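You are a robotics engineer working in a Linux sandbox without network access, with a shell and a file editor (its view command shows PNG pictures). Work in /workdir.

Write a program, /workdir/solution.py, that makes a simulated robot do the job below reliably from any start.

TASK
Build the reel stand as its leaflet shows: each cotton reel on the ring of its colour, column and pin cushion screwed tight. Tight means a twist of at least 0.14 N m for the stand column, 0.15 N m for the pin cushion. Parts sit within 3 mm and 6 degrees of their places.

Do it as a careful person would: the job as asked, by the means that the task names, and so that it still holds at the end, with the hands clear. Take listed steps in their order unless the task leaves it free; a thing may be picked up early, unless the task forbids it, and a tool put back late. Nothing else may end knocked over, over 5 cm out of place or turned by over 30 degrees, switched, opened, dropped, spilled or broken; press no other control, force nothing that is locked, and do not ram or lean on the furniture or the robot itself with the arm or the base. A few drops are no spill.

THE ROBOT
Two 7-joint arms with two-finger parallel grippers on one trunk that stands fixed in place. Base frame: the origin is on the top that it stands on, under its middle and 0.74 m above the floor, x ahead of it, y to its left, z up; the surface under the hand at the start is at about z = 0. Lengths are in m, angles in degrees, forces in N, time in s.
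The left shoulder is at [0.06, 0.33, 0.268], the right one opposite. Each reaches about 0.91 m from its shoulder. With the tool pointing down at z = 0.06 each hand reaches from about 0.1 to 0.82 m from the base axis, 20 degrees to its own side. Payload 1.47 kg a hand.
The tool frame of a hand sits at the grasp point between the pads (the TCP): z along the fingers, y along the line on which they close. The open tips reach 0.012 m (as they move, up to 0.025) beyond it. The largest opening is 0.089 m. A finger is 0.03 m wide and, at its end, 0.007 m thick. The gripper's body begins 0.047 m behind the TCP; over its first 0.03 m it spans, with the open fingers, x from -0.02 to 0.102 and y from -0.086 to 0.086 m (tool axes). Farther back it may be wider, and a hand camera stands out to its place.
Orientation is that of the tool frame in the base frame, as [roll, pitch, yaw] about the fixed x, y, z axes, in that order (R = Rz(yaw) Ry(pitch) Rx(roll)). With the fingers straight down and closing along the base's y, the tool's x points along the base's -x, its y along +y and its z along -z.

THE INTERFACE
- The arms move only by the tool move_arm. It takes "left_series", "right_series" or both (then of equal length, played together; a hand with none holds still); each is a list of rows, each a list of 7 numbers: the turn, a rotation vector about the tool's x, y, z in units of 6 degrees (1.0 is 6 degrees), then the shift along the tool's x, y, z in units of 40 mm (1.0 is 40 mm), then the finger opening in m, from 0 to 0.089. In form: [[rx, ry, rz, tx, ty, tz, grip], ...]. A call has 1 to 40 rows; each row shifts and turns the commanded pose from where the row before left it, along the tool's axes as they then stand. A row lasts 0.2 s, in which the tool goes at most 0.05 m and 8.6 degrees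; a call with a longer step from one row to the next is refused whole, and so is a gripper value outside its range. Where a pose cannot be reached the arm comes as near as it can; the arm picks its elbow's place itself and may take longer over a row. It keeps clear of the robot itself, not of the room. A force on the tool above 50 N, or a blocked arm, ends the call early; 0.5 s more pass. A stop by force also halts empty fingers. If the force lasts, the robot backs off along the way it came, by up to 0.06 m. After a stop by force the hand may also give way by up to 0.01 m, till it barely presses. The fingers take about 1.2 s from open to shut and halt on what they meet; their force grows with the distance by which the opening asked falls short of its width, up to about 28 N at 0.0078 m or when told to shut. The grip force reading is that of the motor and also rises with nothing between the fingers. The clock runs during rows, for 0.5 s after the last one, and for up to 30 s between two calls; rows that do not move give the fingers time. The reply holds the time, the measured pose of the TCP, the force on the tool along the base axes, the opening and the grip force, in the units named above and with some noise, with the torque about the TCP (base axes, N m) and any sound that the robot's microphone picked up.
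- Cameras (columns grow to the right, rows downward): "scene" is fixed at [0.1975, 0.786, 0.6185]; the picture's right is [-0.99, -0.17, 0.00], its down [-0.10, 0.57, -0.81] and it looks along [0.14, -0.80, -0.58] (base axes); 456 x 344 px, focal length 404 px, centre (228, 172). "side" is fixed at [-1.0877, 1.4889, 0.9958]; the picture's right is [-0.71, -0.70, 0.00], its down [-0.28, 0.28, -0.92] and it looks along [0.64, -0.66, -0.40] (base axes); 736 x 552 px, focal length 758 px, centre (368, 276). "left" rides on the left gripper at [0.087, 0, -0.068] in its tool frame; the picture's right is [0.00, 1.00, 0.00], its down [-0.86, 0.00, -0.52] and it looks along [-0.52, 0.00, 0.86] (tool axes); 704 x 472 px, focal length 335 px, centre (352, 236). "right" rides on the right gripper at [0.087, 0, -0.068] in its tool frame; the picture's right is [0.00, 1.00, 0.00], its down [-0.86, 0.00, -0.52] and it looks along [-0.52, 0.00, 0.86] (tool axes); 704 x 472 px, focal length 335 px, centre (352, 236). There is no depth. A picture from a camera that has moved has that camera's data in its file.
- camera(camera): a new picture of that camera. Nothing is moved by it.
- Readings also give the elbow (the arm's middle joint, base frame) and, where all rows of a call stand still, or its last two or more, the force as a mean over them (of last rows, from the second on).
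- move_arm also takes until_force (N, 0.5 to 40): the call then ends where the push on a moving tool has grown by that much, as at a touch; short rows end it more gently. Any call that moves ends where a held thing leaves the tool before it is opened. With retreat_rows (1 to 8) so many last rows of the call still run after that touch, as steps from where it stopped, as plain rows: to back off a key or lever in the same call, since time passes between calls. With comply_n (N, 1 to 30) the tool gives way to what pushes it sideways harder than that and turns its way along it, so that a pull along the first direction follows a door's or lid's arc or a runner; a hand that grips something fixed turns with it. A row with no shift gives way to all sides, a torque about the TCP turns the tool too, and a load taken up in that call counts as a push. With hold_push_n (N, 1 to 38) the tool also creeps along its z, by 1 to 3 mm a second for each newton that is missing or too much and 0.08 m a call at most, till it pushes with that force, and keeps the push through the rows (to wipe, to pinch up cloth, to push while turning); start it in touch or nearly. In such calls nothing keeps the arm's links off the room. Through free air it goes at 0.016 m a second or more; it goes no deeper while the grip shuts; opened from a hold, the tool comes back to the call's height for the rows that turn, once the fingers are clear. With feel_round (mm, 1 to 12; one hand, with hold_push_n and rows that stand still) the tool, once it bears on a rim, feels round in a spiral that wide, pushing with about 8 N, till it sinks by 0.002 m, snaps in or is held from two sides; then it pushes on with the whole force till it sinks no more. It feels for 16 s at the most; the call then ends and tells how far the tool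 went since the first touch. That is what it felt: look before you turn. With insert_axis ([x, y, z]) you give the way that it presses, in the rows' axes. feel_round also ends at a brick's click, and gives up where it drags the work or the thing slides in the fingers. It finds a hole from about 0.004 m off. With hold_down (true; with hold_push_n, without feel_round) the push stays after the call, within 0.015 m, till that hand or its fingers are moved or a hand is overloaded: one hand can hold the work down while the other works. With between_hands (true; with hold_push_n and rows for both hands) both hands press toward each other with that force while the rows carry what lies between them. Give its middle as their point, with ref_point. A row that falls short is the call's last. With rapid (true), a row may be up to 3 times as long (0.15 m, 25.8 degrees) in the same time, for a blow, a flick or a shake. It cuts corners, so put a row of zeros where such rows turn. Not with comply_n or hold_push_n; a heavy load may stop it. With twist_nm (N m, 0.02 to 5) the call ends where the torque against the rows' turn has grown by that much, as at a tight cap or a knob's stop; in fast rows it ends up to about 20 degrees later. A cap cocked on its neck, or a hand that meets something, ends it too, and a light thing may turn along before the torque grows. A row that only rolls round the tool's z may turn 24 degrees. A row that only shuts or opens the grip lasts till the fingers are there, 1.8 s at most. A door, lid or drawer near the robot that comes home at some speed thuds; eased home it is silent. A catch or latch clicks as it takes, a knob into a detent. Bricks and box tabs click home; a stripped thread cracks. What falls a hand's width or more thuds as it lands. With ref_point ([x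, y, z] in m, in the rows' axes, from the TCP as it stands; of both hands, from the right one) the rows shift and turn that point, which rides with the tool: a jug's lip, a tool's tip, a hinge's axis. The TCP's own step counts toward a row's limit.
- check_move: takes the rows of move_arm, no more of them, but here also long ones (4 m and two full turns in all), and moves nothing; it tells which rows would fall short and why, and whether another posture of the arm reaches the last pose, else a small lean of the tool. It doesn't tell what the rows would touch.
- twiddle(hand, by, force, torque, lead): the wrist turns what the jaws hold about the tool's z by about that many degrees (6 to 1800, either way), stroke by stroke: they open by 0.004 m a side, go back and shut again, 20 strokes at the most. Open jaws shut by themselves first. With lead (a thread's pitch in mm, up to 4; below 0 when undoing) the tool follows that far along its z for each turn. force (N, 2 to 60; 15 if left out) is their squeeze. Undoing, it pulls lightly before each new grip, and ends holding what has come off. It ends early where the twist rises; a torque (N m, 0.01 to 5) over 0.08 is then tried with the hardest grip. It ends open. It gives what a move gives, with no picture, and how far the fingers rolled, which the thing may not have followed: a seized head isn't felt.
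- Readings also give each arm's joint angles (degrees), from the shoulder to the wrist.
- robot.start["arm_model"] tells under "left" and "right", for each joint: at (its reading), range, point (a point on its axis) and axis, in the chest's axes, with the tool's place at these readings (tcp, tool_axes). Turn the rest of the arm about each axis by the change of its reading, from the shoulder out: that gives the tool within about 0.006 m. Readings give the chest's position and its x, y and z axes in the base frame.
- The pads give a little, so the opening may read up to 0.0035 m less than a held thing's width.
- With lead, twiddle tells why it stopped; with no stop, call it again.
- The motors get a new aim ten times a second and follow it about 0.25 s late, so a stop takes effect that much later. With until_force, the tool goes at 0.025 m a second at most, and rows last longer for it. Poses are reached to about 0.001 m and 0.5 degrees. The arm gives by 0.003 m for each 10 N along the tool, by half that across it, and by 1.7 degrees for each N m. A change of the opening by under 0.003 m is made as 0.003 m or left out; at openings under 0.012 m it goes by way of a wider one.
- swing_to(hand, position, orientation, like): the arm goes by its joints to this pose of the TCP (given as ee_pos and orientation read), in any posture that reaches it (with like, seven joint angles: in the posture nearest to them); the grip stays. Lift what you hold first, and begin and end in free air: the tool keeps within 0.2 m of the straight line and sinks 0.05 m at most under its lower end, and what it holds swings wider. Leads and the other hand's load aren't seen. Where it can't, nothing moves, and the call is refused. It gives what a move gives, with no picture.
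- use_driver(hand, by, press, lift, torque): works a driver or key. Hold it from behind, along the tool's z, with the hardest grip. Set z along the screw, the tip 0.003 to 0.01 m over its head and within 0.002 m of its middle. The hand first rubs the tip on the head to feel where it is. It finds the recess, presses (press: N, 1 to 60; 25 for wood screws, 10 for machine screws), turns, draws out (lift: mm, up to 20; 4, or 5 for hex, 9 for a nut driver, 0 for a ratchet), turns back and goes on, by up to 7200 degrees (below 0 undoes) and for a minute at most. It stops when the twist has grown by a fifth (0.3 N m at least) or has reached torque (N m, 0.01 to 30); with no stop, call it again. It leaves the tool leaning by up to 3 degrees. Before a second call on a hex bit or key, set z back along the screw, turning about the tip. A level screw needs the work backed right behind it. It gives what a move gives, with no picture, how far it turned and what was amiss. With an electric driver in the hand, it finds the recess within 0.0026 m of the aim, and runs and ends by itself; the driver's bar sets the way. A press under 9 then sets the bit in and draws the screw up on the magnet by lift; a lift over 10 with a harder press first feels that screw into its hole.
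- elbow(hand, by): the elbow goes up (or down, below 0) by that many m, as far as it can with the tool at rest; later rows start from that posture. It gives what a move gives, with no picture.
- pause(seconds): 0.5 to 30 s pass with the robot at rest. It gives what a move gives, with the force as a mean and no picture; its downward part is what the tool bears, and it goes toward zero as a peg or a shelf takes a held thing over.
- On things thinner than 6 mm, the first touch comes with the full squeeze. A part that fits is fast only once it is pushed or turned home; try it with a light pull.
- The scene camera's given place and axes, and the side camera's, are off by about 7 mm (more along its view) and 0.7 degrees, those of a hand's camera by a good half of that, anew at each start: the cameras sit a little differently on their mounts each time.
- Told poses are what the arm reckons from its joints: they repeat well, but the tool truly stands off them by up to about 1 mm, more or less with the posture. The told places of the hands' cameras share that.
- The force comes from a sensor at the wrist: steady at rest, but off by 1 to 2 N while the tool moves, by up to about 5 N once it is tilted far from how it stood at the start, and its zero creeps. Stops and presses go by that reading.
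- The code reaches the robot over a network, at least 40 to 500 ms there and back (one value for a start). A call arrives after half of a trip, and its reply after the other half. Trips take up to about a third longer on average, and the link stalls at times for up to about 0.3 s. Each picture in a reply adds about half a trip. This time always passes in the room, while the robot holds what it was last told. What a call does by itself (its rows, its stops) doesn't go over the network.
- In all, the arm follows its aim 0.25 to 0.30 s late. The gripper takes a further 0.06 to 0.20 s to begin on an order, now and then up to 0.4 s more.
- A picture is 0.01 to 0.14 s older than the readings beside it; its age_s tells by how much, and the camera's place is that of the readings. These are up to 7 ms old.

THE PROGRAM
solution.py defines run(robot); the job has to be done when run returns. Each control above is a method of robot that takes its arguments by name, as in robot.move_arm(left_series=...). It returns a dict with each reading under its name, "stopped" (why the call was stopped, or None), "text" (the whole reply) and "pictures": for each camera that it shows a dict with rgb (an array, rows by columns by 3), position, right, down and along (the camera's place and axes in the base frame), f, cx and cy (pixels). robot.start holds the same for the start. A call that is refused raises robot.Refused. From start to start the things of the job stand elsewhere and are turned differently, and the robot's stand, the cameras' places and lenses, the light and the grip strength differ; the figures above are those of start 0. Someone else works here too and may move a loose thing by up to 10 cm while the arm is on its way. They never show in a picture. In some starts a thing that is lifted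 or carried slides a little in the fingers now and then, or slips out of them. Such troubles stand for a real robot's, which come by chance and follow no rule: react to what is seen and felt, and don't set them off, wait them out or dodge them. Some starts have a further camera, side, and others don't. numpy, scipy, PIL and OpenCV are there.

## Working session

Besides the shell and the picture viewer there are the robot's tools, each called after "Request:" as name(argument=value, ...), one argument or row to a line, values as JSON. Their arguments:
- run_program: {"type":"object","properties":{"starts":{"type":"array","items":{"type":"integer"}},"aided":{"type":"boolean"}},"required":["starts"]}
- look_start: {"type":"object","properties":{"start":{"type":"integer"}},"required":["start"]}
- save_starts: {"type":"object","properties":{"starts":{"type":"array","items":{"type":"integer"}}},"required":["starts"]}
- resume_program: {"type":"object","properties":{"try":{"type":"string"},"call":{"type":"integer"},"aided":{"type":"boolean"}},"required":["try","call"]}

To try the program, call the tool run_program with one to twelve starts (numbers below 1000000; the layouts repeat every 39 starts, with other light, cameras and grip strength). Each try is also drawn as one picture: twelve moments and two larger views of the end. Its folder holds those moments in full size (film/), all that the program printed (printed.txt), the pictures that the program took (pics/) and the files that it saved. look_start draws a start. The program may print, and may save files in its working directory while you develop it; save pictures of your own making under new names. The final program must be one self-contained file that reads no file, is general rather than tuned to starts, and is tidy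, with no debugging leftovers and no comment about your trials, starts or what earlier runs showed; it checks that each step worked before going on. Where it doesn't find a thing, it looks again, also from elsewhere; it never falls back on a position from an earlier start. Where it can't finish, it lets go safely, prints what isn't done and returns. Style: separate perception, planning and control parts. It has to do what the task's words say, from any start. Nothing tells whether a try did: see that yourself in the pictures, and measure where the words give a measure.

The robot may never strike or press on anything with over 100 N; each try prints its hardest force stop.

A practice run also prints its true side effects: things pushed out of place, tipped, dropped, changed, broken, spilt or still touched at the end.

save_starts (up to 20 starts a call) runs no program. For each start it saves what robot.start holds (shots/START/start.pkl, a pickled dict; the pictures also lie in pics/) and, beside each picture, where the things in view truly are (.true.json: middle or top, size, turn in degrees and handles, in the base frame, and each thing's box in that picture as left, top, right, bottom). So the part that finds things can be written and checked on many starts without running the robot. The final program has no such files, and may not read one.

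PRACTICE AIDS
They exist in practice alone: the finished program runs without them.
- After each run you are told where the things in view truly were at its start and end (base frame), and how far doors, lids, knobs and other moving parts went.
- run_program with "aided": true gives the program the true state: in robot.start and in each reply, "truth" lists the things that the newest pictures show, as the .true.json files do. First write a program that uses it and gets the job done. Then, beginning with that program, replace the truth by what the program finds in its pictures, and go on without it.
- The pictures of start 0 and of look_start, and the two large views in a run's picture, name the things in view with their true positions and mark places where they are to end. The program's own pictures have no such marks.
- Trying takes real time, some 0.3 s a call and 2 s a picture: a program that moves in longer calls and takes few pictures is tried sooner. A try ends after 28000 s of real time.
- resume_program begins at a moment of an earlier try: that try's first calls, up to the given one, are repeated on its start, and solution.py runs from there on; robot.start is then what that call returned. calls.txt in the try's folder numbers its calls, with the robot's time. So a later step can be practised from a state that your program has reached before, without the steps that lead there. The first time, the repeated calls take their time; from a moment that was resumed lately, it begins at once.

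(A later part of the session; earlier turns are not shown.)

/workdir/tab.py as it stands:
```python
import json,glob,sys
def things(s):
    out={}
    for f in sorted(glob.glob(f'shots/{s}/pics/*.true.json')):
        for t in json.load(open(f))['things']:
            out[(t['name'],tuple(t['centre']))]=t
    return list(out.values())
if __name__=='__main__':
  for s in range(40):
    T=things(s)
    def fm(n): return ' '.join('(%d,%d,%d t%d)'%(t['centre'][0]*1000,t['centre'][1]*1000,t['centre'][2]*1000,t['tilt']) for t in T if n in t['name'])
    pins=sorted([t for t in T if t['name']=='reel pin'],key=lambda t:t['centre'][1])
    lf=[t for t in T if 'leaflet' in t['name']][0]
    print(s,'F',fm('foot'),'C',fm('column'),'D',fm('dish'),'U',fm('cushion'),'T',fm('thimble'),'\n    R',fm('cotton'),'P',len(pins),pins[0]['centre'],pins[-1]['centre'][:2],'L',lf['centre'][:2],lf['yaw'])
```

```bash
cd /workdir; sed -i "s/if 'leaflet' in t\['name'\]\]\[0\]/if 'leaflet' in t['name'] or 'board' in t['name']]/; s/,lf\['centre'\]\[:2\],lf\['yaw'\])/,[(l['name'][-5:],l['centre'][:2],l['yaw']) for l in lf])/" tab.py; python3 tab.py
```

```text
0 F (192,36,29 t6) C (337,333,25 t91) D (204,234,18 t12) U (388,-260,38 t0) T (285,-186,20 t0) 
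    R (368,-93,31 t0) (199,-108,31 t0) (309,-234,31 t0) (439,19,31 t0) (385,-350,22 t0) P 5 [0.42, 0.161, 0.049] [0.428, 0.321] L [('aflet', [0.61, -0.02], -90.0)]
1 F (340,-120,30 t0) C (283,203,23 t83) D (189,-181,17 t10) U (460,-162,38 t0) T (368,-377,20 t0) 
    R (234,-467,14 t90) (180,-25,22 t0) (326,-233,31 t0) (272,-303,31 t0) (307,-489,14 t90) P 5 [0.415, 0.005, 0.049] [0.415, 0.165] L []
2 F (290,30,30 t0) C (120,-38,20 t98) D (239,308,19 t0) U (216,-262,38 t0) T (132,100,11 t0) 
    R (262,-123,31 t0) (419,145,31 t0) (349,-271,31 t0) (432,-328,22 t0) (295,-222,31 t0) P 5 [0.365, 0.155, 0.049] [0.365, 0.315] L [('aflet', [0.556, -0.022], -91.0)]
3 F (339,-75,30 t0) C (464,46,25 t91) D (194,229,18 t13) U (97,-144,28 t165) T (467,-160,20 t0) 
    R (358,-209,31 t0) (268,93,31 t0) (374,-377,31 t0) (254,-338,31 t0) (268,-426,14 t90) P 5 [0.413, 0.051, 0.049] [0.412, 0.211] L []
4 F (334,-51,30 t0) C (171,-5,20 t98) D (182,99,18 t13) U (422,-436,29 t0) T (236,-391,10 t90) 
    R (324,-326,31 t0) (430,-315,31 t0) (452,-25,31 t0) (220,-186,31 t0) (487,-463,22 t0) P 5 [0.401, 0.078, 0.049] [0.391, 0.238] L [('aflet', [0.612, -0.115], -89.0)]
5 F (291,46,30 t0) C (136,35,22 t84) D (162,199,19 t0) U (395,-105,38 t0) T (161,-157,20 t0) 
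    R (124,-66,14 t90) (430,143,31 t0) (238,-314,22 t0) (113,-212,14 t90) (317,-139,31 t0) P 5 [0.366, 0.171, 0.049] [0.366, 0.331] L [('aflet', [0.571, 0.033], -90.0)]
6 F (335,-18,30 t0) C (460,344,16 t91) D (189,285,19 t0) U (186,-328,29 t0) T (172,-148,11 t130) 
    R (169,-78,14 t90) (328,-180,31 t0) (266,-378,22 t0) (265,-138,31 t0) (497,58,23 t63) P 5 [0.407, 0.109, 0.049] [0.402, 0.269] L []
7 F (296,35,30 t0) C (277,260,25 t91) D (162,160,19 t0) U (301,174,38 t0) T (306,-123,20 t0) 
    R (258,-324,22 t0) (438,-300,22 t0) (167,-204,31 t0) (422,-110,31 t0) (426,4,31 t0) P 5 [0.369, 0.161, 0.049] [0.366, 0.321] L [('aflet', [0.566, 0.026], -91.0)]
8 F (305,-51,30 t0) C (274,325,20 t98) D (193,89,17 t11) U (343,-253,38 t0) T (228,-363,11 t0) 
    R (157,-327,14 t90) (277,-379,22 t0) (437,-224,31 t0) (226,-217,31 t0) (207,-166,31 t0) P 5 [0.418, 0.11, 0.049] [0.42, 0.27] L []
9 F (353,-9,30 t0) C (386,338,16 t91) D (217,154,19 t0) U (327,-146,38 t0) T (183,-6,11 t0) 
    R (409,-274,31 t0) (321,-368,22 t0) (185,-175,14 t90) (480,-51,31 t0) (235,-94,31 t0) P 5 [0.427, 0.116, 0.049] [0.426, 0.276] L []
10 F (204,-90,30 t0) C (218,281,19 t97) D (200,112,19 t0) U (213,-380,38 t0) T (460,-332,11 t0) 
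    R (361,-320,31 t0) (287,-256,31 t0) (180,-284,31 t0) (191,-234,31 t0) (394,-52,31 t0) P 5 [0.359, 0.048, 0.049] [0.362, 0.208] L []
11 F (340,-20,30 t0) C (347,242,25 t91) D (181,191,16 t9) U (185,-192,29 t0) T (361,-297,20 t0) 
    R (448,-30,31 t0) (217,-26,31 t0) (255,-158,31 t0) (400,-240,31 t0) (562,-291,22 t0) P 5 [0.415, 0.105, 0.049] [0.415, 0.265] L [('aflet', [0.618, -0.008], -89.0)]
12 F (296,-47,30 t0) C (525,219,16 t91) D (186,277,17 t11) U (195,-456,28 t165) T (277,-209,20 t0) 
    R (473,-151,14 t90) (190,-209,31 t0) (385,-151,31 t0) (333,-238,31 t0) (181,-153,31 t0) P 5 [0.364, 0.081, 0.049] [0.356, 0.241] L [('aflet', [0.6, -0.079], -88.0)]
13 F (337,5,30 t0) C (144,164,16 t91) D (303,293,19 t0) U (203,-171,38 t0) T (432,-226,20 t0) 
    R (253,-355,22 t0) (345,-106,31 t0) (455,-310,31 t0) (404,-181,31 t0) (228,-69,31 t0) P 5 [0.411, 0.13, 0.049] [0.41, 0.29] L []
14 F (325,-7,30 t0) C (439,343,16 t91) D (300,140,19 t0) U (309,-259,38 t0) T (285,-118,20 t0) 
    R (189,-100,31 t0) (188,-366,22 t0) (191,-271,31 t0) (493,-267,14 t90) (392,-258,31 t0) P 5 [0.403, 0.117, 0.049] [0.407, 0.277] L [('aflet', [0.607, -0.012], -92.0)]
15 F (342,-68,30 t0) C (116,47,16 t91) D (184,-157,16 t9) U (167,-376,23 t67) T (364,-421,11 t0) 
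    R (421,-386,31 t0) (458,-118,31 t0) (481,-211,31 t0) (508,-352,14 t90) (352,-369,31 t0) P 5 [0.416, 0.057, 0.049] [0.414, 0.217] L [('aflet', [0.617, -0.094], -89.0)]
16 F (325,-122,30 t0) C (133,113,20 t98) D (193,210,19 t0) U (161,-9,38 t0) T (291,-371,20 t0) 
    R (125,-125,14 t90) (431,-421,22 t0) (171,-281,31 t0) (321,-270,31 t0) (457,-348,14 t90) P 5 [0.375, 0.055, 0.049] [0.381, 0.215] L []
17 F (214,-9,30 t0) C (269,304,22 t84) D (298,190,19 t0) U (466,-30,38 t0) T (347,-138,20 t0) 
    R (246,-390,14 t90) (359,-342,31 t0) (164,-285,14 t90) (352,-196,31 t0) (207,-138,31 t0) P 5 [0.412, 0.09, 0.049] [0.408, 0.25] L [('aflet', [0.616, -0.014], -88.0)]
18 F (324,42,30 t0) C (325,172,25 t91) D (180,-10,17 t12) U (440,-136,38 t0) T (165,-151,11 t131) 
    R (242,210,31 t0) (162,-246,14 t90) (323,-227,31 t0) (425,-304,14 t90) (465,-217,31 t0) P 5 [0.39, 0.172, 0.049] [0.38, 0.332] L []
19 F (200,-179,30 t0) C (530,73,16 t91) D (210,173,17 t10) U (393,-464,38 t0) T (268,-458,20 t0) 
    R (379,-181,31 t0) (163,-318,14 t90) (338,-256,31 t0) (317,-438,31 t0) (156,-422,14 t90) P 5 [0.384, -0.021, 0.049] [0.371, 0.139] L [('aflet', [0.599, -0.182], -91.0)]
20 F (273,-21,30 t0) C (205,307,24 t92) D (270,193,19 t0) U (251,-273,38 t0) T (158,53,20 t0) 
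    R (150,6,31 t0) (417,-144,31 t0) (358,-251,31 t0) (450,-278,14 t90) (110,-164,14 t90) P 5 [0.365, 0.118, 0.049] [0.37, 0.278] L []
21 F (324,-93,30 t0) C (319,192,25 t91) D (205,50,19 t0) U (183,-221,38 t0) T (234,-301,20 t0) 
    R (344,-226,31 t0) (326,-469,22 t0) (198,-111,31 t0) (278,-352,31 t0) (401,-460,22 t0) P 5 [0.405, 0.028, 0.049] [0.413, 0.188] L [('board', [0.324, -0.093], -93.0)]
22 F (331,-35,30 t0) C (437,379,16 t91) D (330,145,19 t0) U (306,-375,29 t0) T (377,-250,20 t0) 
    R (220,64,31 t0) (194,-58,31 t0) (376,-150,31 t0) (155,-278,14 t90) (381,-393,14 t90) P 5 [0.408, 0.089, 0.049] [0.41, 0.249] L []
23 F (247,-89,30 t0) C (484,9,20 t98) D (223,92,19 t0) U (251,-466,29 t0) T (324,-386,20 t0) 
    R (394,-42,31 t0) (369,-156,31 t0) (488,-146,14 t90) (200,-388,31 t0) (268,-276,31 t0) P 5 [0.394, 0.039, 0.049] [0.395, 0.199] L []
24 F (300,2,30 t0) C (175,26,24 t91) D (212,168,19 t0) U (115,-237,28 t165) T (425,-373,11 t0) 
    R (189,-21,31 t0) (479,-378,22 t0) (466,-274,31 t0) (338,-374,22 t0) (190,-71,31 t0) P 5 [0.361, 0.134, 0.049] [0.344, 0.293] L [('aflet', [0.6, 0.031], -93.0)]
25 F (380,-28,30 t0) C (215,245,25 t91) D (212,149,19 t0) U (200,-308,38 t0) T (248,-141,20 t0) 
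    R (412,-291,31 t0) (215,-46,31 t0) (203,-230,31 t0) (312,-218,31 t0) (456,-379,22 t0) P 5 [0.405, 0.119, 0.049] [0.402, 0.279] L []
26 F (220,-58,30 t0) C (98,135,16 t91) D (307,94,19 t0) U (202,-309,38 t0) T (325,-148,20 t0) 
    R (334,-410,22 t0) (339,-349,31 t0) (429,-332,31 t0) (339,-58,31 t0) (445,-272,31 t0) P 5 [0.411, 0.082, 0.049] [0.425, 0.242] L []
27 F (336,-166,30 t0) C (257,143,24 t92) D (204,38,18 t12) U (405,-464,38 t0) T (460,-257,20 t0) 
    R (413,-414,31 t0) (214,-476,31 t0) (450,-165,31 t0) (222,-220,31 t0) (287,-418,31 t0) P 5 [0.419, -0.046, 0.049] [0.43, 0.113] L [('board', [0.336, -0.166], -94.0)]
28 F (187,-133,29 t6) C (215,147,25 t91) D (258,236,15 t7) U (444,-476,29 t0) T (396,-340,20 t0) 
    R (213,-384,31 t0) (276,-479,22 t0) (316,-348,31 t0) (481,-324,31 t0) (445,-149,31 t0) P 5 [0.403, 0.016, 0.049] [0.396, 0.176] L []
29 F (192,-61,29 t6) C (354,51,25 t91) D (204,226,17 t11) U (395,-355,38 t0) T (431,-294,20 t0) 
    R (382,-99,31 t0) (431,-3,31 t0) (156,-295,14 t90) (464,-111,31 t0) (265,-383,31 t0) P 5 [0.419, 0.051, 0.049] [0.427, 0.211] L []
30 F (290,-64,30 t0) C (170,73,24 t92) D (278,81,19 t0) U (318,-371,38 t0) T (155,-246,20 t0) 
    R (180,-322,31 t0) (300,-258,31 t0) (213,-229,31 t0) (297,-178,31 t0) (246,-303,31 t0) P 5 [0.368, 0.06, 0.049] [0.371, 0.22] L [('aflet', [0.557, -0.093], -89.0)]
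31 F (198,70,30 t0) C (317,425,22 t84) D (241,402,19 t0) U (244,-154,38 t0) T (300,-190,20 t0) 
    R (296,-276,22 t0) (335,-18,31 t0) (383,61,31 t0) (397,-276,22 t0) (315,-140,31 t0) P 5 [0.394, 0.217, 0.049] [0.395, 0.377] L [('aflet', [0.594, 0.109], -87.0)]
32 F (291,-22,30 t0) C (74,130,16 t91) D (247,208,19 t0) U (163,-249,38 t0) T (295,-302,20 t0) 
    R (406,-247,31 t0) (419,-7,31 t0) (460,-340,14 t90) (238,-349,14 t90) (159,19,31 t0) P 5 [0.366, 0.141, 0.049] [0.361, 0.301] L []
33 F (230,49,30 t0) C (428,96,25 t91) D (284,230,19 t0) U (274,-148,38 t0) T (432,-218,20 t0) 
    R (312,-318,22 t0) (288,-73,31 t0) (472,-140,31 t0) (171,-200,14 t90) (351,92,31 t0) P 5 [0.413, 0.173, 0.049] [0.414, 0.333] L [('aflet', [0.61, 0.03], -90.0)]
34 F (308,32,30 t0) C (291,389,16 t91) D (240,257,19 t0) U (226,-218,38 t0) T (184,41,20 t0) 
    R (108,152,14 t90) (150,-231,31 t0) (293,-326,22 t0) (462,-226,14 t90) (348,-302,14 t90) P 5 [0.356, 0.173, 0.049] [0.354, 0.333] L []
35 F (261,-5,30 t0) C (239,326,22 t84) D (226,208,19 t0) U (407,-296,38 t0) T (499,-362,11 t0) 
    R (387,-21,31 t0) (396,-361,22 t0) (235,-251,31 t0) (152,-142,14 t90) (468,-82,31 t0) P 5 [0.404, 0.115, 0.049] [0.403, 0.275] L [('aflet', [0.612, 0.002], -91.0)]
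36 F (342,15,30 t0) C (353,229,25 t91) D (200,256,17 t11) U (207,-46,38 t0) T (492,-110,10 t90) 
    R (385,-379,22 t0) (452,-41,31 t0) (304,-374,22 t0) (470,-175,31 t0) (459,77,31 t0) P 5 [0.422, 0.137, 0.049] [0.427, 0.297] L []
37 F (251,-13,30 t0) C (277,306,23 t88) D (238,149,19 t0) U (42,-211,23 t73) T (132,-163,9 t90) 
    R (493,-374,22 t0) (421,-213,31 t0) (317,-152,31 t0) (216,-374,22 t0) (321,-365,22 t0) P 5 [0.393, 0.127, 0.049] [0.387, 0.287] L []
38 F (351,-2,30 t0) C (484,336,20 t98) D (200,233,17 t10) U (115,-159,28 t165) T (319,-360,11 t0) 
    R (311,-294,31 t0) (214,-61,31 t0) (174,-221,14 t90) (429,-132,31 t0) (468,-10,31 t0) P 5 [0.426, 0.123, 0.049] [0.427, 0.283] L [('aflet', [0.621, -0.074], -90.0)]
39 F (192,36,29 t6) C (337,333,25 t91) D (204,234,18 t12) U (388,-260,38 t0) T (285,-186,20 t0) 
    R (368,-93,31 t0) (199,-108,31 t0) (309,-234,31 t0) (439,19,31 t0) (385,-350,22 t0) P 5 [0.42, 0.161, 0.049] [0.428, 0.321] L []
```

```bash
cd /workdir; cat > dev0.py <<'E'
import numpy as np
from scipy.spatial.transform import Rotation as Rot
def Rm(rpy): return Rot.from_euler('xyz',rpy,degrees=True).as_matrix()
def rpy(R): return Rot.from_matrix(R).as_euler('xyz',degrees=True).tolist()
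DOWN=Rm([180,0,180])
def Rz(a): return Rot.from_euler('z',a,degrees=True).as_matrix()
def Ry(a): return Rot.from_euler('y',a,degrees=True).as_matrix()
def Rx(a): return Rot.from_euler('x',a,degrees=True).as_matrix()
class Bot:
    def __init__(s,robot):
        s.r=robot; s.last=robot.start; s.grip={'left':0.089,'right':0.089}
    def pose(s,h): return np.array(s.last[h+'_ee_pos']),Rm(s.last[h+'_orientation'])
    def rows(s,h,p,R,grip=None,step=0.04,turn=8):
        p0,R0=s.pose(h)
        if R is None: R=R0
        if grip is not None: s.grip[h]=grip
        rv=Rot.from_matrix(R0.T@R).as_rotvec()
        n=int(max(1,np.ceil(np.linalg.norm(p-p0)/step),np.ceil(np.degrees(np.linalg.norm(rv))/turn)))
        out=[]
        for i in range(n):
            Ri=R0@Rot.from_rotvec(rv*i/n).as_matrix()
            out.append(list(np.degrees(rv)/n/6)+list(Ri.T@(p-p0)/n/0.04)+[s.grip[h]])
        return [[float(x) for x in r] for r in out]
    def go(s,h,p,R=None,grip=None,step=0.04,turn=8,**k):
        rows=s.rows(h,np.array(p,float),R,grip,step,turn)
        for i in range(0,len(rows),40):
            s.last=s.r.move_arm(**{h+'_series':rows[i:i+40]},**k)
        return s.last
E
cat > solution.py <<'E'
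import sys; sys.path.insert(0,'/workdir')
from dev0 import *
def run(robot):
    b=Bot(robot)
    print([a for a in dir(robot) if not a.startswith('_')])
    r=b.go('right',[0.40,-0.02,0.25],Ry(-40)@DOWN); print(r['text'], list(r), list(r['pictures']))
    r=robot.camera(camera='right'); print(r['text'], list(r), list(r['pictures']))
    for y in (0.12,0.03,-0.06,-0.15):
        for z,x in ((0.20,0.52),(0.125,0.49)):
            r=b.go('right',[x,y,z],Ry(-35)@DOWN); print(r['right_ee_pos'],r['right_orientation'],r['time'],r['stopped'])
            robot.camera(camera='right')
E
```

```text
(no output)
```

Request:
run_program(
  starts=[0],
  aided=true,
)

```text
start 0: the program ran to its end; ended at 17 s after 18 calls; force stops 0; side effects: none; picture: runs/003_start0/film.png
truly, at the start (base frame, m): round stand foot middle [0.192, 0.036, 0.029], turned -122.0 degrees; reel pin middle [0.428, 0.321, 0.049], turned -93.0 degrees; cotton reel middle [0.368, -0.093, 0.031], turned -12.0 degrees; reel pin middle [0.426, 0.281, 0.049], turned -93.0 degrees; cotton reel middle [0.199, -0.108, 0.031], turned 37.0 degrees; reel pin middle [0.424, 0.241, 0.049], turned -93.0 degrees; cotton reel middle [0.309, -0.234, 0.031], turned -6.0 degrees; reel pin middle [0.422, 0.201, 0.049], turned -93.0 degrees; cotton reel middle [0.439, 0.019, 0.031], turned -86.0 degrees; reel pin middle [0.42, 0.161, 0.049], turned -93.0 degrees; cotton reel middle [0.385, -0.35, 0.022], turned -121.0 degrees; steel thimble middle [0.285, -0.186, 0.02], turned 13.0 degrees; button dish middle [0.204, 0.234, 0.018], turned 98.0 degrees; stand column middle [0.337, 0.333, 0.025], turned -139.0 degrees; pin cushion middle [0.388, -0.26, 0.038], turned 167.0 degrees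; reel stand leaflet middle [0.61, -0.02, 0.133], turned -90.0 degrees
truly, at the end (base frame, m): round stand foot middle [0.192, 0.036, 0.029], turned -122.0 degrees; reel pin middle [0.428, 0.321, 0.049], turned -93.0 degrees; cotton reel middle [0.368, -0.093, 0.031], turned -12.0 degrees; reel pin middle [0.426, 0.281, 0.049], turned -93.0 degrees; cotton reel middle [0.199, -0.108, 0.031], turned 37.0 degrees; reel pin middle [0.424, 0.241, 0.049], turned -93.0 degrees; cotton reel middle [0.309, -0.234, 0.031], turned -6.0 degrees; reel pin middle [0.422, 0.201, 0.049], turned -93.0 degrees; cotton reel middle [0.439, 0.019, 0.031], turned -86.0 degrees; reel pin middle [0.42, 0.161, 0.049], turned -93.0 degrees; cotton reel middle [0.385, -0.35, 0.022], turned -121.0 degrees; steel thimble middle [0.285, -0.186, 0.02], turned 13.0 degrees; button dish middle [0.204, 0.234, 0.018], turned 98.0 degrees; stand column middle [0.337, 0.333, 0.025], turned -139.0 degrees; pin cushion middle [0.388, -0.26, 0.038], turned 167.0 degrees; reel stand leaflet middle [0.61, -0.02, 0.133], turned -90.0 degrees
['Refused', 'start']
time: 1.8
left_ee_pos: [0.4406, 0.3582, 0.3125]
left_orientation: [-179.9, 0.1, -180.0]
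left_ft_force: [0.0, 0.0, 0.0]
left_wrist_torque: [0.0, 0.0, 0.0]
left_opening: 0.0889
left_finger_force: 0.0
left_joint angles: [-58.6, -28.2, 43.4, 121.5, 19.3, 80.3, 157.9]
left_elbow: [0.036, 0.2221, 0.5441]
right_ee_pos: [0.3991, -0.0206, 0.2504]
right_orientation: [180.0, 40.2, -179.8]
right_ft_force: [-0.1, 0.0, -0.1]
right_wrist_torque: [-0.02, -0.02, -0.04]
right_opening: 0.0889
right_finger_force: 0.1
right_joint angles: [25.1, -19.0, 25.5, 141.9, -40.6, 35.3, -99.4]
right_elbow: [0.005, -0.331, 0.5601]
right joints allow a turn about the tool's z of: [340.0, -80.0]
chest position: [-0.0, -0.0001, 0.2678]
chest axes: [[1.0, 0.0, 0.0], [0.0, 1.0, 0.0], [0.0, 0.0, 1.0]] ['stopped', 'text', 'time', 'left_ee_pos', 'left_orientation', 'left_ft_force', 'left_wrist_torque', 'left_opening', 'left_finger_force', 'left_joint angles', 'left_elbow', 'right_ee_pos', 'right_orientation', 'right_ft_force', 'right_wrist_torque', 'right_opening', 'right_finger_force', 'right_joint angles', 'right_elbow', "right joints allow a turn about the tool's z of", 'chest position', 'chest axes', 'truth', 'pictures'] []
taken ['stopped', 'text', 'taken', 'truth', 'pictures'] ['right']
[0.5208, 0.1203, 0.1988] [179.9, 34.8, 179.6] 4.1 None
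[0.4896, 0.1206, 0.1257] [-179.8, 35.1, -179.8] 5.7 None
[0.5202, 0.0291, 0.1996] [-179.8, 35.0, -179.7] 7.5 None
[0.4905, 0.0306, 0.1247] [179.6, 35.0, 179.8] 9.2 None
[0.5203, -0.0601, 0.2006] [-179.8, 34.9, 179.8] 11.4 None
[0.4896, -0.0596, 0.1247] [-180.0, 35.1, -179.9] 13.1 None
[0.52, -0.151, 0.2001] [179.9, 34.9, -179.9] 15.0 None
[0.4903, -0.1498, 0.1255] [179.8, 35.2, 179.9] 16.7 None
```

```bash
cd /workdir; ls -R runs | head -60; cat runs/003_start0/calls.txt | head -8; python3 -c "
from PIL import Image
import glob
fs=sorted(glob.glob('runs/003_start0/pics/*right.png'))
print(fs)
Image.open(fs[1]).rotate(180).resize((1408,944),Image.LANCZOS).save('v.png')
"
```

```text
runs:
003_start0

runs/003_start0:
calls.txt
film
film.png
pics
printed.txt
solution.py

runs/003_start0/film:
00_0s.png
01_0s.png
02_6s.png
03_6s.png
04_6s.png
05_11s.png
06_11s.png
07_17s.png
08_17s.png
09_17s.png
10_17s.png
11_17s.png

runs/003_start0/pics:
000_left.json
000_left.png
000_right.json
000_right.png
000_scene.json
000_scene.png
000_side.json
000_side.png
002_right.json
002_right.png
004_right.json
004_right.png
007_right.json
007_right.png
009_right.json
009_right.png
011_right.json
011_right.png
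014_right.json
014_right.png
016_right.json
016_right.png
018_right.json
018_right.png
021_right.json
021_right.png
1 1.8 s move_arm
2 2.0 s camera
3 4.1 s move_arm
4 4.3 s camera
5 5.7 s move_arm
6 5.9 s camera
7 7.5 s move_arm
8 7.8 s camera
['runs/003_start0/pics/000_right.png', 'runs/003_start0/pics/002_right.png', 'runs/003_start0/pics/004_right.png', 'runs/003_start0/pics/007_right.png', 'runs/003_start0/pics/009_right.png', 'runs/003_start0/pics/011_right.png', 'runs/003_start0/pics/014_right.png', 'runs/003_start0/pics/016_right.png', 'runs/003_start0/pics/018_right.png', 'runs/003_start0/pics/021_right.png']
```

View /workdir/v.png

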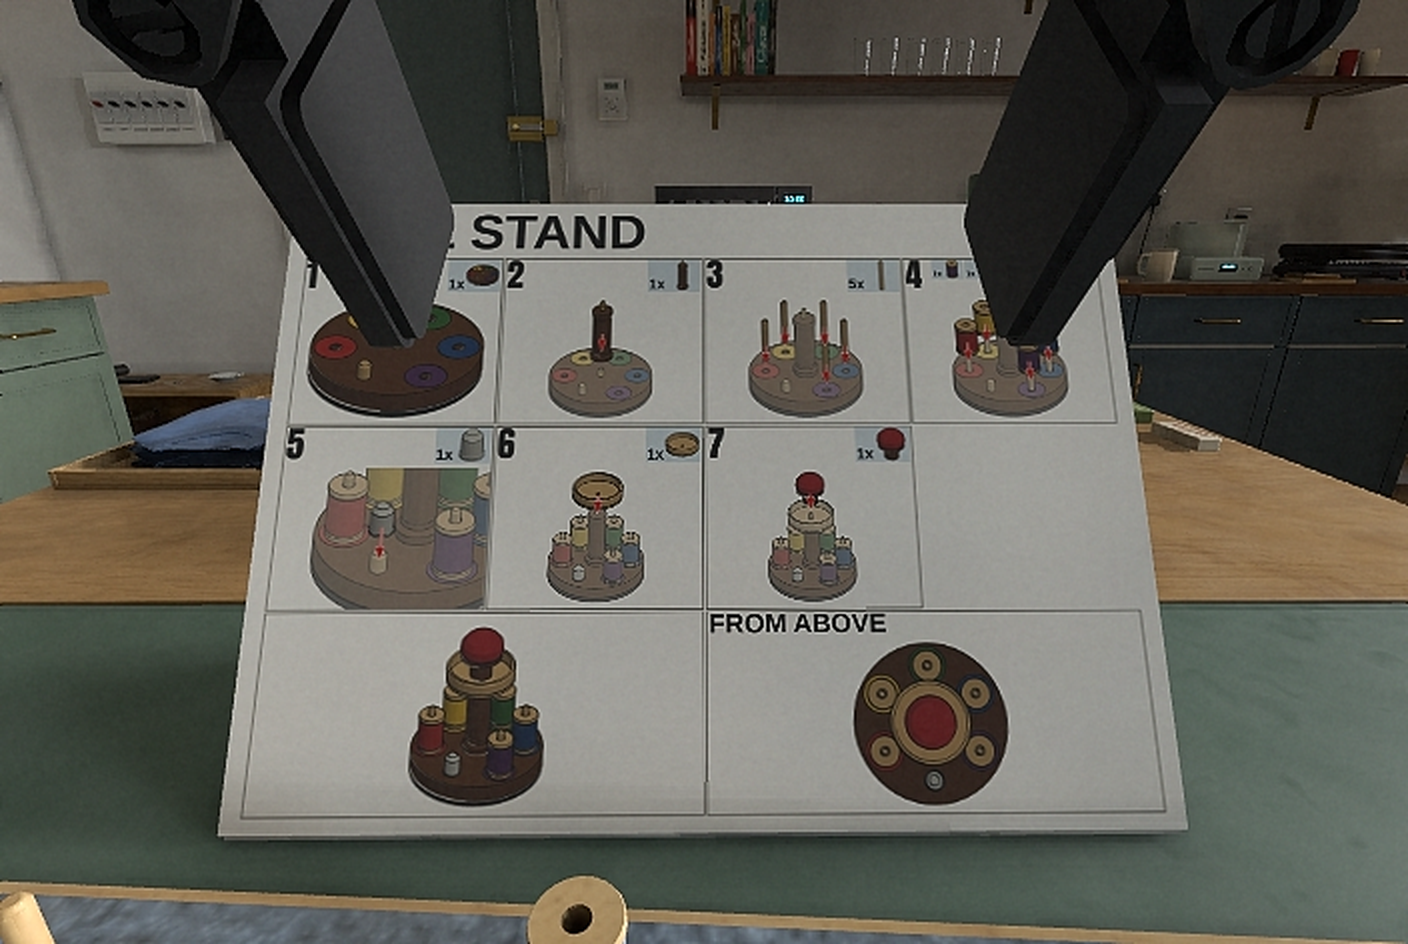

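```bash
cd /workdir; python3 -c "
from PIL import Image
import glob, numpy as np
fs=sorted(glob.glob('runs/003_start0/pics/*right.png'))[2:]
ims=[np.array(Image.open(f).rotate(180)) for f in fs]
Image.fromarray(np.vstack([np.hstack([ims[0],ims[2]]),np.hstack([ims[4],ims[6]]),np.hstack([ims[1],ims[5]])])).save('v.png')
"; python3 -c "
import json;print(json.load(open('shots/21/pics/000_scene.true.json'))['things'][-3:])"
```

```text
[{'name': 'stand column', 'centre': [0.319, 0.192, 0.025], 'size': [0.034, 0.032, 0.109], 'yaw': -73.0, 'tilt': 91, 'foot_top_z': [0.008, 0.042], 'box': [138, 124, 172, 145]}, {'name': 'pin cushion', 'centre': [0.183, -0.221, 0.038], 'size': [0.051, 0.051, 0.057], 'yaw': -47.0, 'tilt': 0, 'foot_top_z': [0.009, 0.066], 'box': [140, 220, 165, 249]}, {'name': 'reel stand board', 'centre': [0.324, -0.093, 0.005], 'size': [0.64, 0.28, 0.009], 'yaw': -93.0, 'tilt': 0, 'foot_top_z': [0.0, 0.009], 'box': [111, 125, 313, 317]}]
```

View /workdir/v.png

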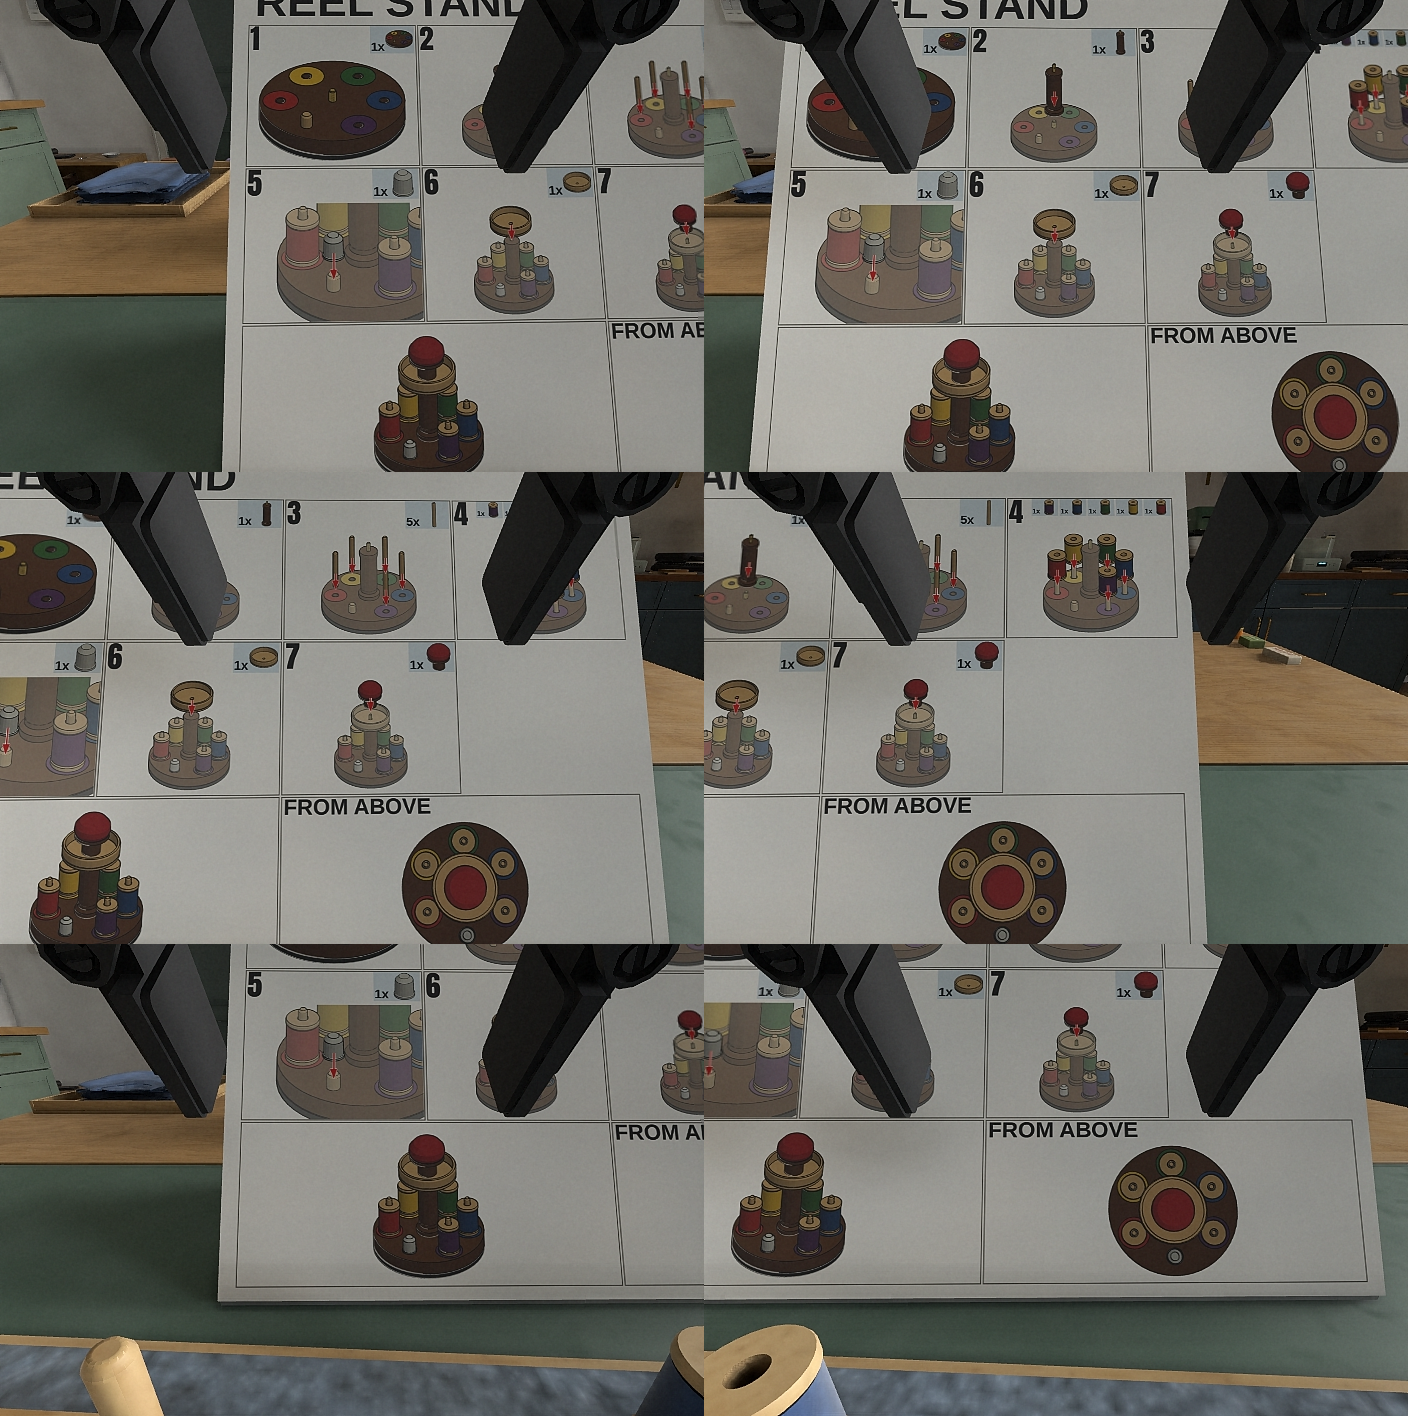

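```bash
cd /workdir; cat >> dev0.py <<'E'
CAM_P=np.array([0.087,0,-0.068])
CAM_R=np.array([[0,1,0],[-0.8562,0,-0.5166],[-0.5166,0,0.8562]]).T
def view_pose(target,dist,az,el,up=0):
    """camera at azimuth az, elevation el from target; target appears 'up' degrees above the picture centre"""
    d=np.array([np.cos(np.radians(el))*np.cos(np.radians(az)),np.cos(np.radians(el))*np.sin(np.radians(az)),np.sin(np.radians(el))])
    c=np.array(target)+dist*d
    # tool yaw so that camera is on az side
    R=Rz(az-180)@Ry(el-58.9+up)@DOWN
    return c-R@CAM_P,R
def truth(b,name):
    return [t for t in b.r.start['truth'] if name in t['name']] if isinstance(b.r.start['truth'],list) else None
E
cat > solution.py <<'E'
import sys; sys.path.insert(0,'/workdir')
from dev0 import *
import pickle
def run(robot):
    b=Bot(robot)
    print(type(robot.start['truth']), str(robot.start['truth'])[:600])
    out=[]
    def shot(h,t,dist,az,el,up=0,minz=0.10):
        p,R=view_pose(t,dist,az,el,up)
        if p[2]<minz: print('low',p); return
        p0,_=b.pose(h)
        if np.linalg.norm(p0[:2]-p[:2])>0.05:
            b.go(h,[p0[0],p0[1],max(p0[2],0.16)]); b.go(h,[p[0],p[1],max(p[2],0.16)],R)
        r=b.go(h,p,R); print(h,np.round(p,3),r[h+'_ee_pos'],r['stopped'],r[h+'_joint angles'])
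        c=robot.camera(camera=h); out.append((h,c['pictures'][h],r[h+'_ee_pos'],r[h+'_orientation']))
    shot('right',[0.388,-0.26,0.038],0.12,180,50,10,0.05)
    shot('right',[0.388,-0.26,0.038],0.14,180,20,10,0.05)
    shot('right',[0.285,-0.186,0.02],0.12,200,50,10,0.03)
    shot('right',[0.368,-0.093,0.031],0.13,200,45,10,0.05)
    shot('right',[0.192,0.036,0.033],0.17,240,85,5,0.05)
    shot('right',[0.192,0.036,0.033],0.17,270,35,10,0.05)
    b.go('right',[0.3,-0.3,0.3],DOWN)
    shot('left',[0.337,0.333,0.025],0.14,135,85,5,0.04)
    shot('left',[0.337,0.333,0.025],0.15,41,35,10,0.04)
    shot('left',[0.204,0.234,0.018],0.13,60,55,10,0.04)
    shot('left',[0.424,0.241,0.049],0.17,180,45,10,0.05)
    shot('left',[0.0,0.0,0.05],0.35,30,45,10,0.05)
    pickle.dump(out,open('close0.pkl','wb'))
E
```

```text
(no output)
```

Request:
run_program(
  starts=[0],
  aided=true,
)

```text
start 0: the program ran to its end; ended at 59 s after 41 calls; force stops 1, the hardest at 50 N; side effects: none; picture: runs/004_start0/film.png
truly, at the start (base frame, m): round stand foot middle [0.192, 0.036, 0.029], turned -122.0 degrees; reel pin middle [0.428, 0.321, 0.049], turned -93.0 degrees; cotton reel middle [0.368, -0.093, 0.031], turned -12.0 degrees; reel pin middle [0.426, 0.281, 0.049], turned -93.0 degrees; cotton reel middle [0.199, -0.108, 0.031], turned 37.0 degrees; reel pin middle [0.424, 0.241, 0.049], turned -93.0 degrees; cotton reel middle [0.309, -0.234, 0.031], turned -6.0 degrees; reel pin middle [0.422, 0.201, 0.049], turned -93.0 degrees; cotton reel middle [0.439, 0.019, 0.031], turned -86.0 degrees; reel pin middle [0.42, 0.161, 0.049], turned -93.0 degrees; cotton reel middle [0.385, -0.35, 0.022], turned -121.0 degrees; steel thimble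 middle [0.285, -0.186, 0.02], turned 13.0 degrees; button dish middle [0.204, 0.234, 0.018], turned 98.0 degrees; stand column middle [0.337, 0.333, 0.025], turned -139.0 degrees; pin cushion middle [0.388, -0.26, 0.038], turned 167.0 degrees; reel stand leaflet middle [0.61, -0.02, 0.133], turned -90.0 degrees
truly, at the end (base frame, m): round stand foot middle [0.192, 0.036, 0.029], turned -122.0 degrees; reel pin middle [0.428, 0.321, 0.049], turned -93.0 degrees; cotton reel middle [0.368, -0.093, 0.031], turned -12.0 degrees; reel pin middle [0.426, 0.281, 0.049], turned -93.0 degrees; cotton reel middle [0.199, -0.108, 0.031], turned 37.0 degrees; reel pin middle [0.424, 0.241, 0.049], turned -93.0 degrees; cotton reel middle [0.309, -0.234, 0.031], turned -7.0 degrees; reel pin middle [0.422, 0.201, 0.049], turned -93.0 degrees; cotton reel middle [0.439, 0.019, 0.031], turned -86.0 degrees; reel pin middle [0.42, 0.161, 0.049], turned -93.0 degrees; cotton reel middle [0.385, -0.35, 0.022], turned -121.0 degrees; steel thimble middle [0.285, -0.186, 0.02], turned 13.0 degrees; button dish middle [0.204, 0.234, 0.018], turned 98.0 degrees; stand column middle [0.337, 0.333, 0.025], turned -139.0 degrees; pin cushion middle [0.388, -0.26, 0.038], turned 167.0 degrees; reel stand board middle [0.339, 0.04, 0.005], turned -93.0 degrees
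<class 'list'> [{'name': 'round stand foot', 'centre': [0.192, 0.036, 0.029], 'size': [0.152, 0.152, 0.041], 'yaw': -122.0, 'tilt': 6, 'foot_top_z': [-0.003, 0.061]}, {'name': 'reel pin', 'centre': [0.428, 0.321, 0.049], 'size': [0.008, 0.008, 0.072], 'yaw': -93.0, 'tilt': 0, 'foot_top_z': [0.013, 0.085]}, {'name': 'cotton reel', 'centre': [0.368, -0.093, 0.031], 'size': [0.03, 0.029, 0.044], 'yaw': -12.0, 'tilt': 0, 'foot_top_z': [0.009, 0.053]}, {'name': 'reel pin', 'centre': [0.426, 0.281, 0.049], 'size': [0.008, 0.008, 0.072], 'yaw': -93.0, 'tilt': 0, 'foot_top_z': [0.013, 0.085]}, {'name': 'cotton reel'
right [ 0.397 -0.26   0.06 ] [0.3966, -0.2593, 0.0605] None [19.2, -4.1, -7.5, 153.4, -0.8, 31.8, -167.6]
right [ 0.365 -0.26   0.068] [0.3652, -0.26, 0.0687] None [37.9, -18.5, -39.2, 168.1, -107.3, 10.6, -77.6]
right [ 0.293 -0.183  0.042] [0.2949, -0.1831, 0.065] stopped in row 3 (right hand): the force on the tool passed its limit at 50 N (the readings are from after the stop); the commanded pose is now the measured one [70.2, -23.0, -43.7, 164.7, -27.0, 37.1, -148.8]
right [ 0.368 -0.093  0.061] [0.3682, -0.0926, 0.0615] None [80.3, 1.4, -42.1, 148.8, -0.9, 26.3, -160.6]
right [0.204 0.057 0.099] [0.2044, 0.0579, 0.0986] None [71.4, 23.7, -4.6, 107.3, 5.6, 80.1, -175.8]
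right [ 0.192 -0.002  0.085] [0.1916, -0.0026, 0.0856] None [-46.8, 39.5, 102.8, 157.6, -61.2, 35.6, -162.4]
left [0.356 0.314 0.061] [0.3552, 0.3135, 0.0614] None [-52.6, 15.5, 66.8, 139.8, -30.9, 67.3, 172.7]
left [0.354 0.347 0.066] [0.3541, 0.3484, 0.0663] None [-40.6, -8.2, 33.3, 153.3, 16.7, 46.6, 20.1]
left [0.202 0.23  0.048] [0.2005, 0.2285, 0.0491] None [82.1, -73.0, -66.2, 181.1, -69.9, 77.1, 143.9]
left [0.395 0.241 0.107] [0.3949, 0.2416, 0.1073] None [-42.5, -27.0, 60.6, 153.4, 34.2, 42.0, 170.1]
left [0.135 0.078 0.236] [0.1354, 0.0776, 0.2355] None [29.5, -52.0, 31.1, 150.4, 28.5, 79.6, 74.0]
```

```bash
cd /workdir; ls runs/004_start0; find . -name close0.pkl; python3 -c "
from PIL import Image
import glob, numpy as np, pickle
o=pickle.load(open(glob.glob('**/close0.pkl',recursive=True)[0],'rb'))
ims=[x[1]['rgb'][::-1,::-1] for x in o]+[np.zeros((472,704,3),np.uint8)]
Image.fromarray(np.vstack([np.hstack(ims[i*3:i*3+3]) for i in range(4)])).save('v.png')
"
```

```text
calls.txt
close0.pkl
film
film.png
pics
printed.txt
solution.py
./runs/004_start0/close0.pkl
```

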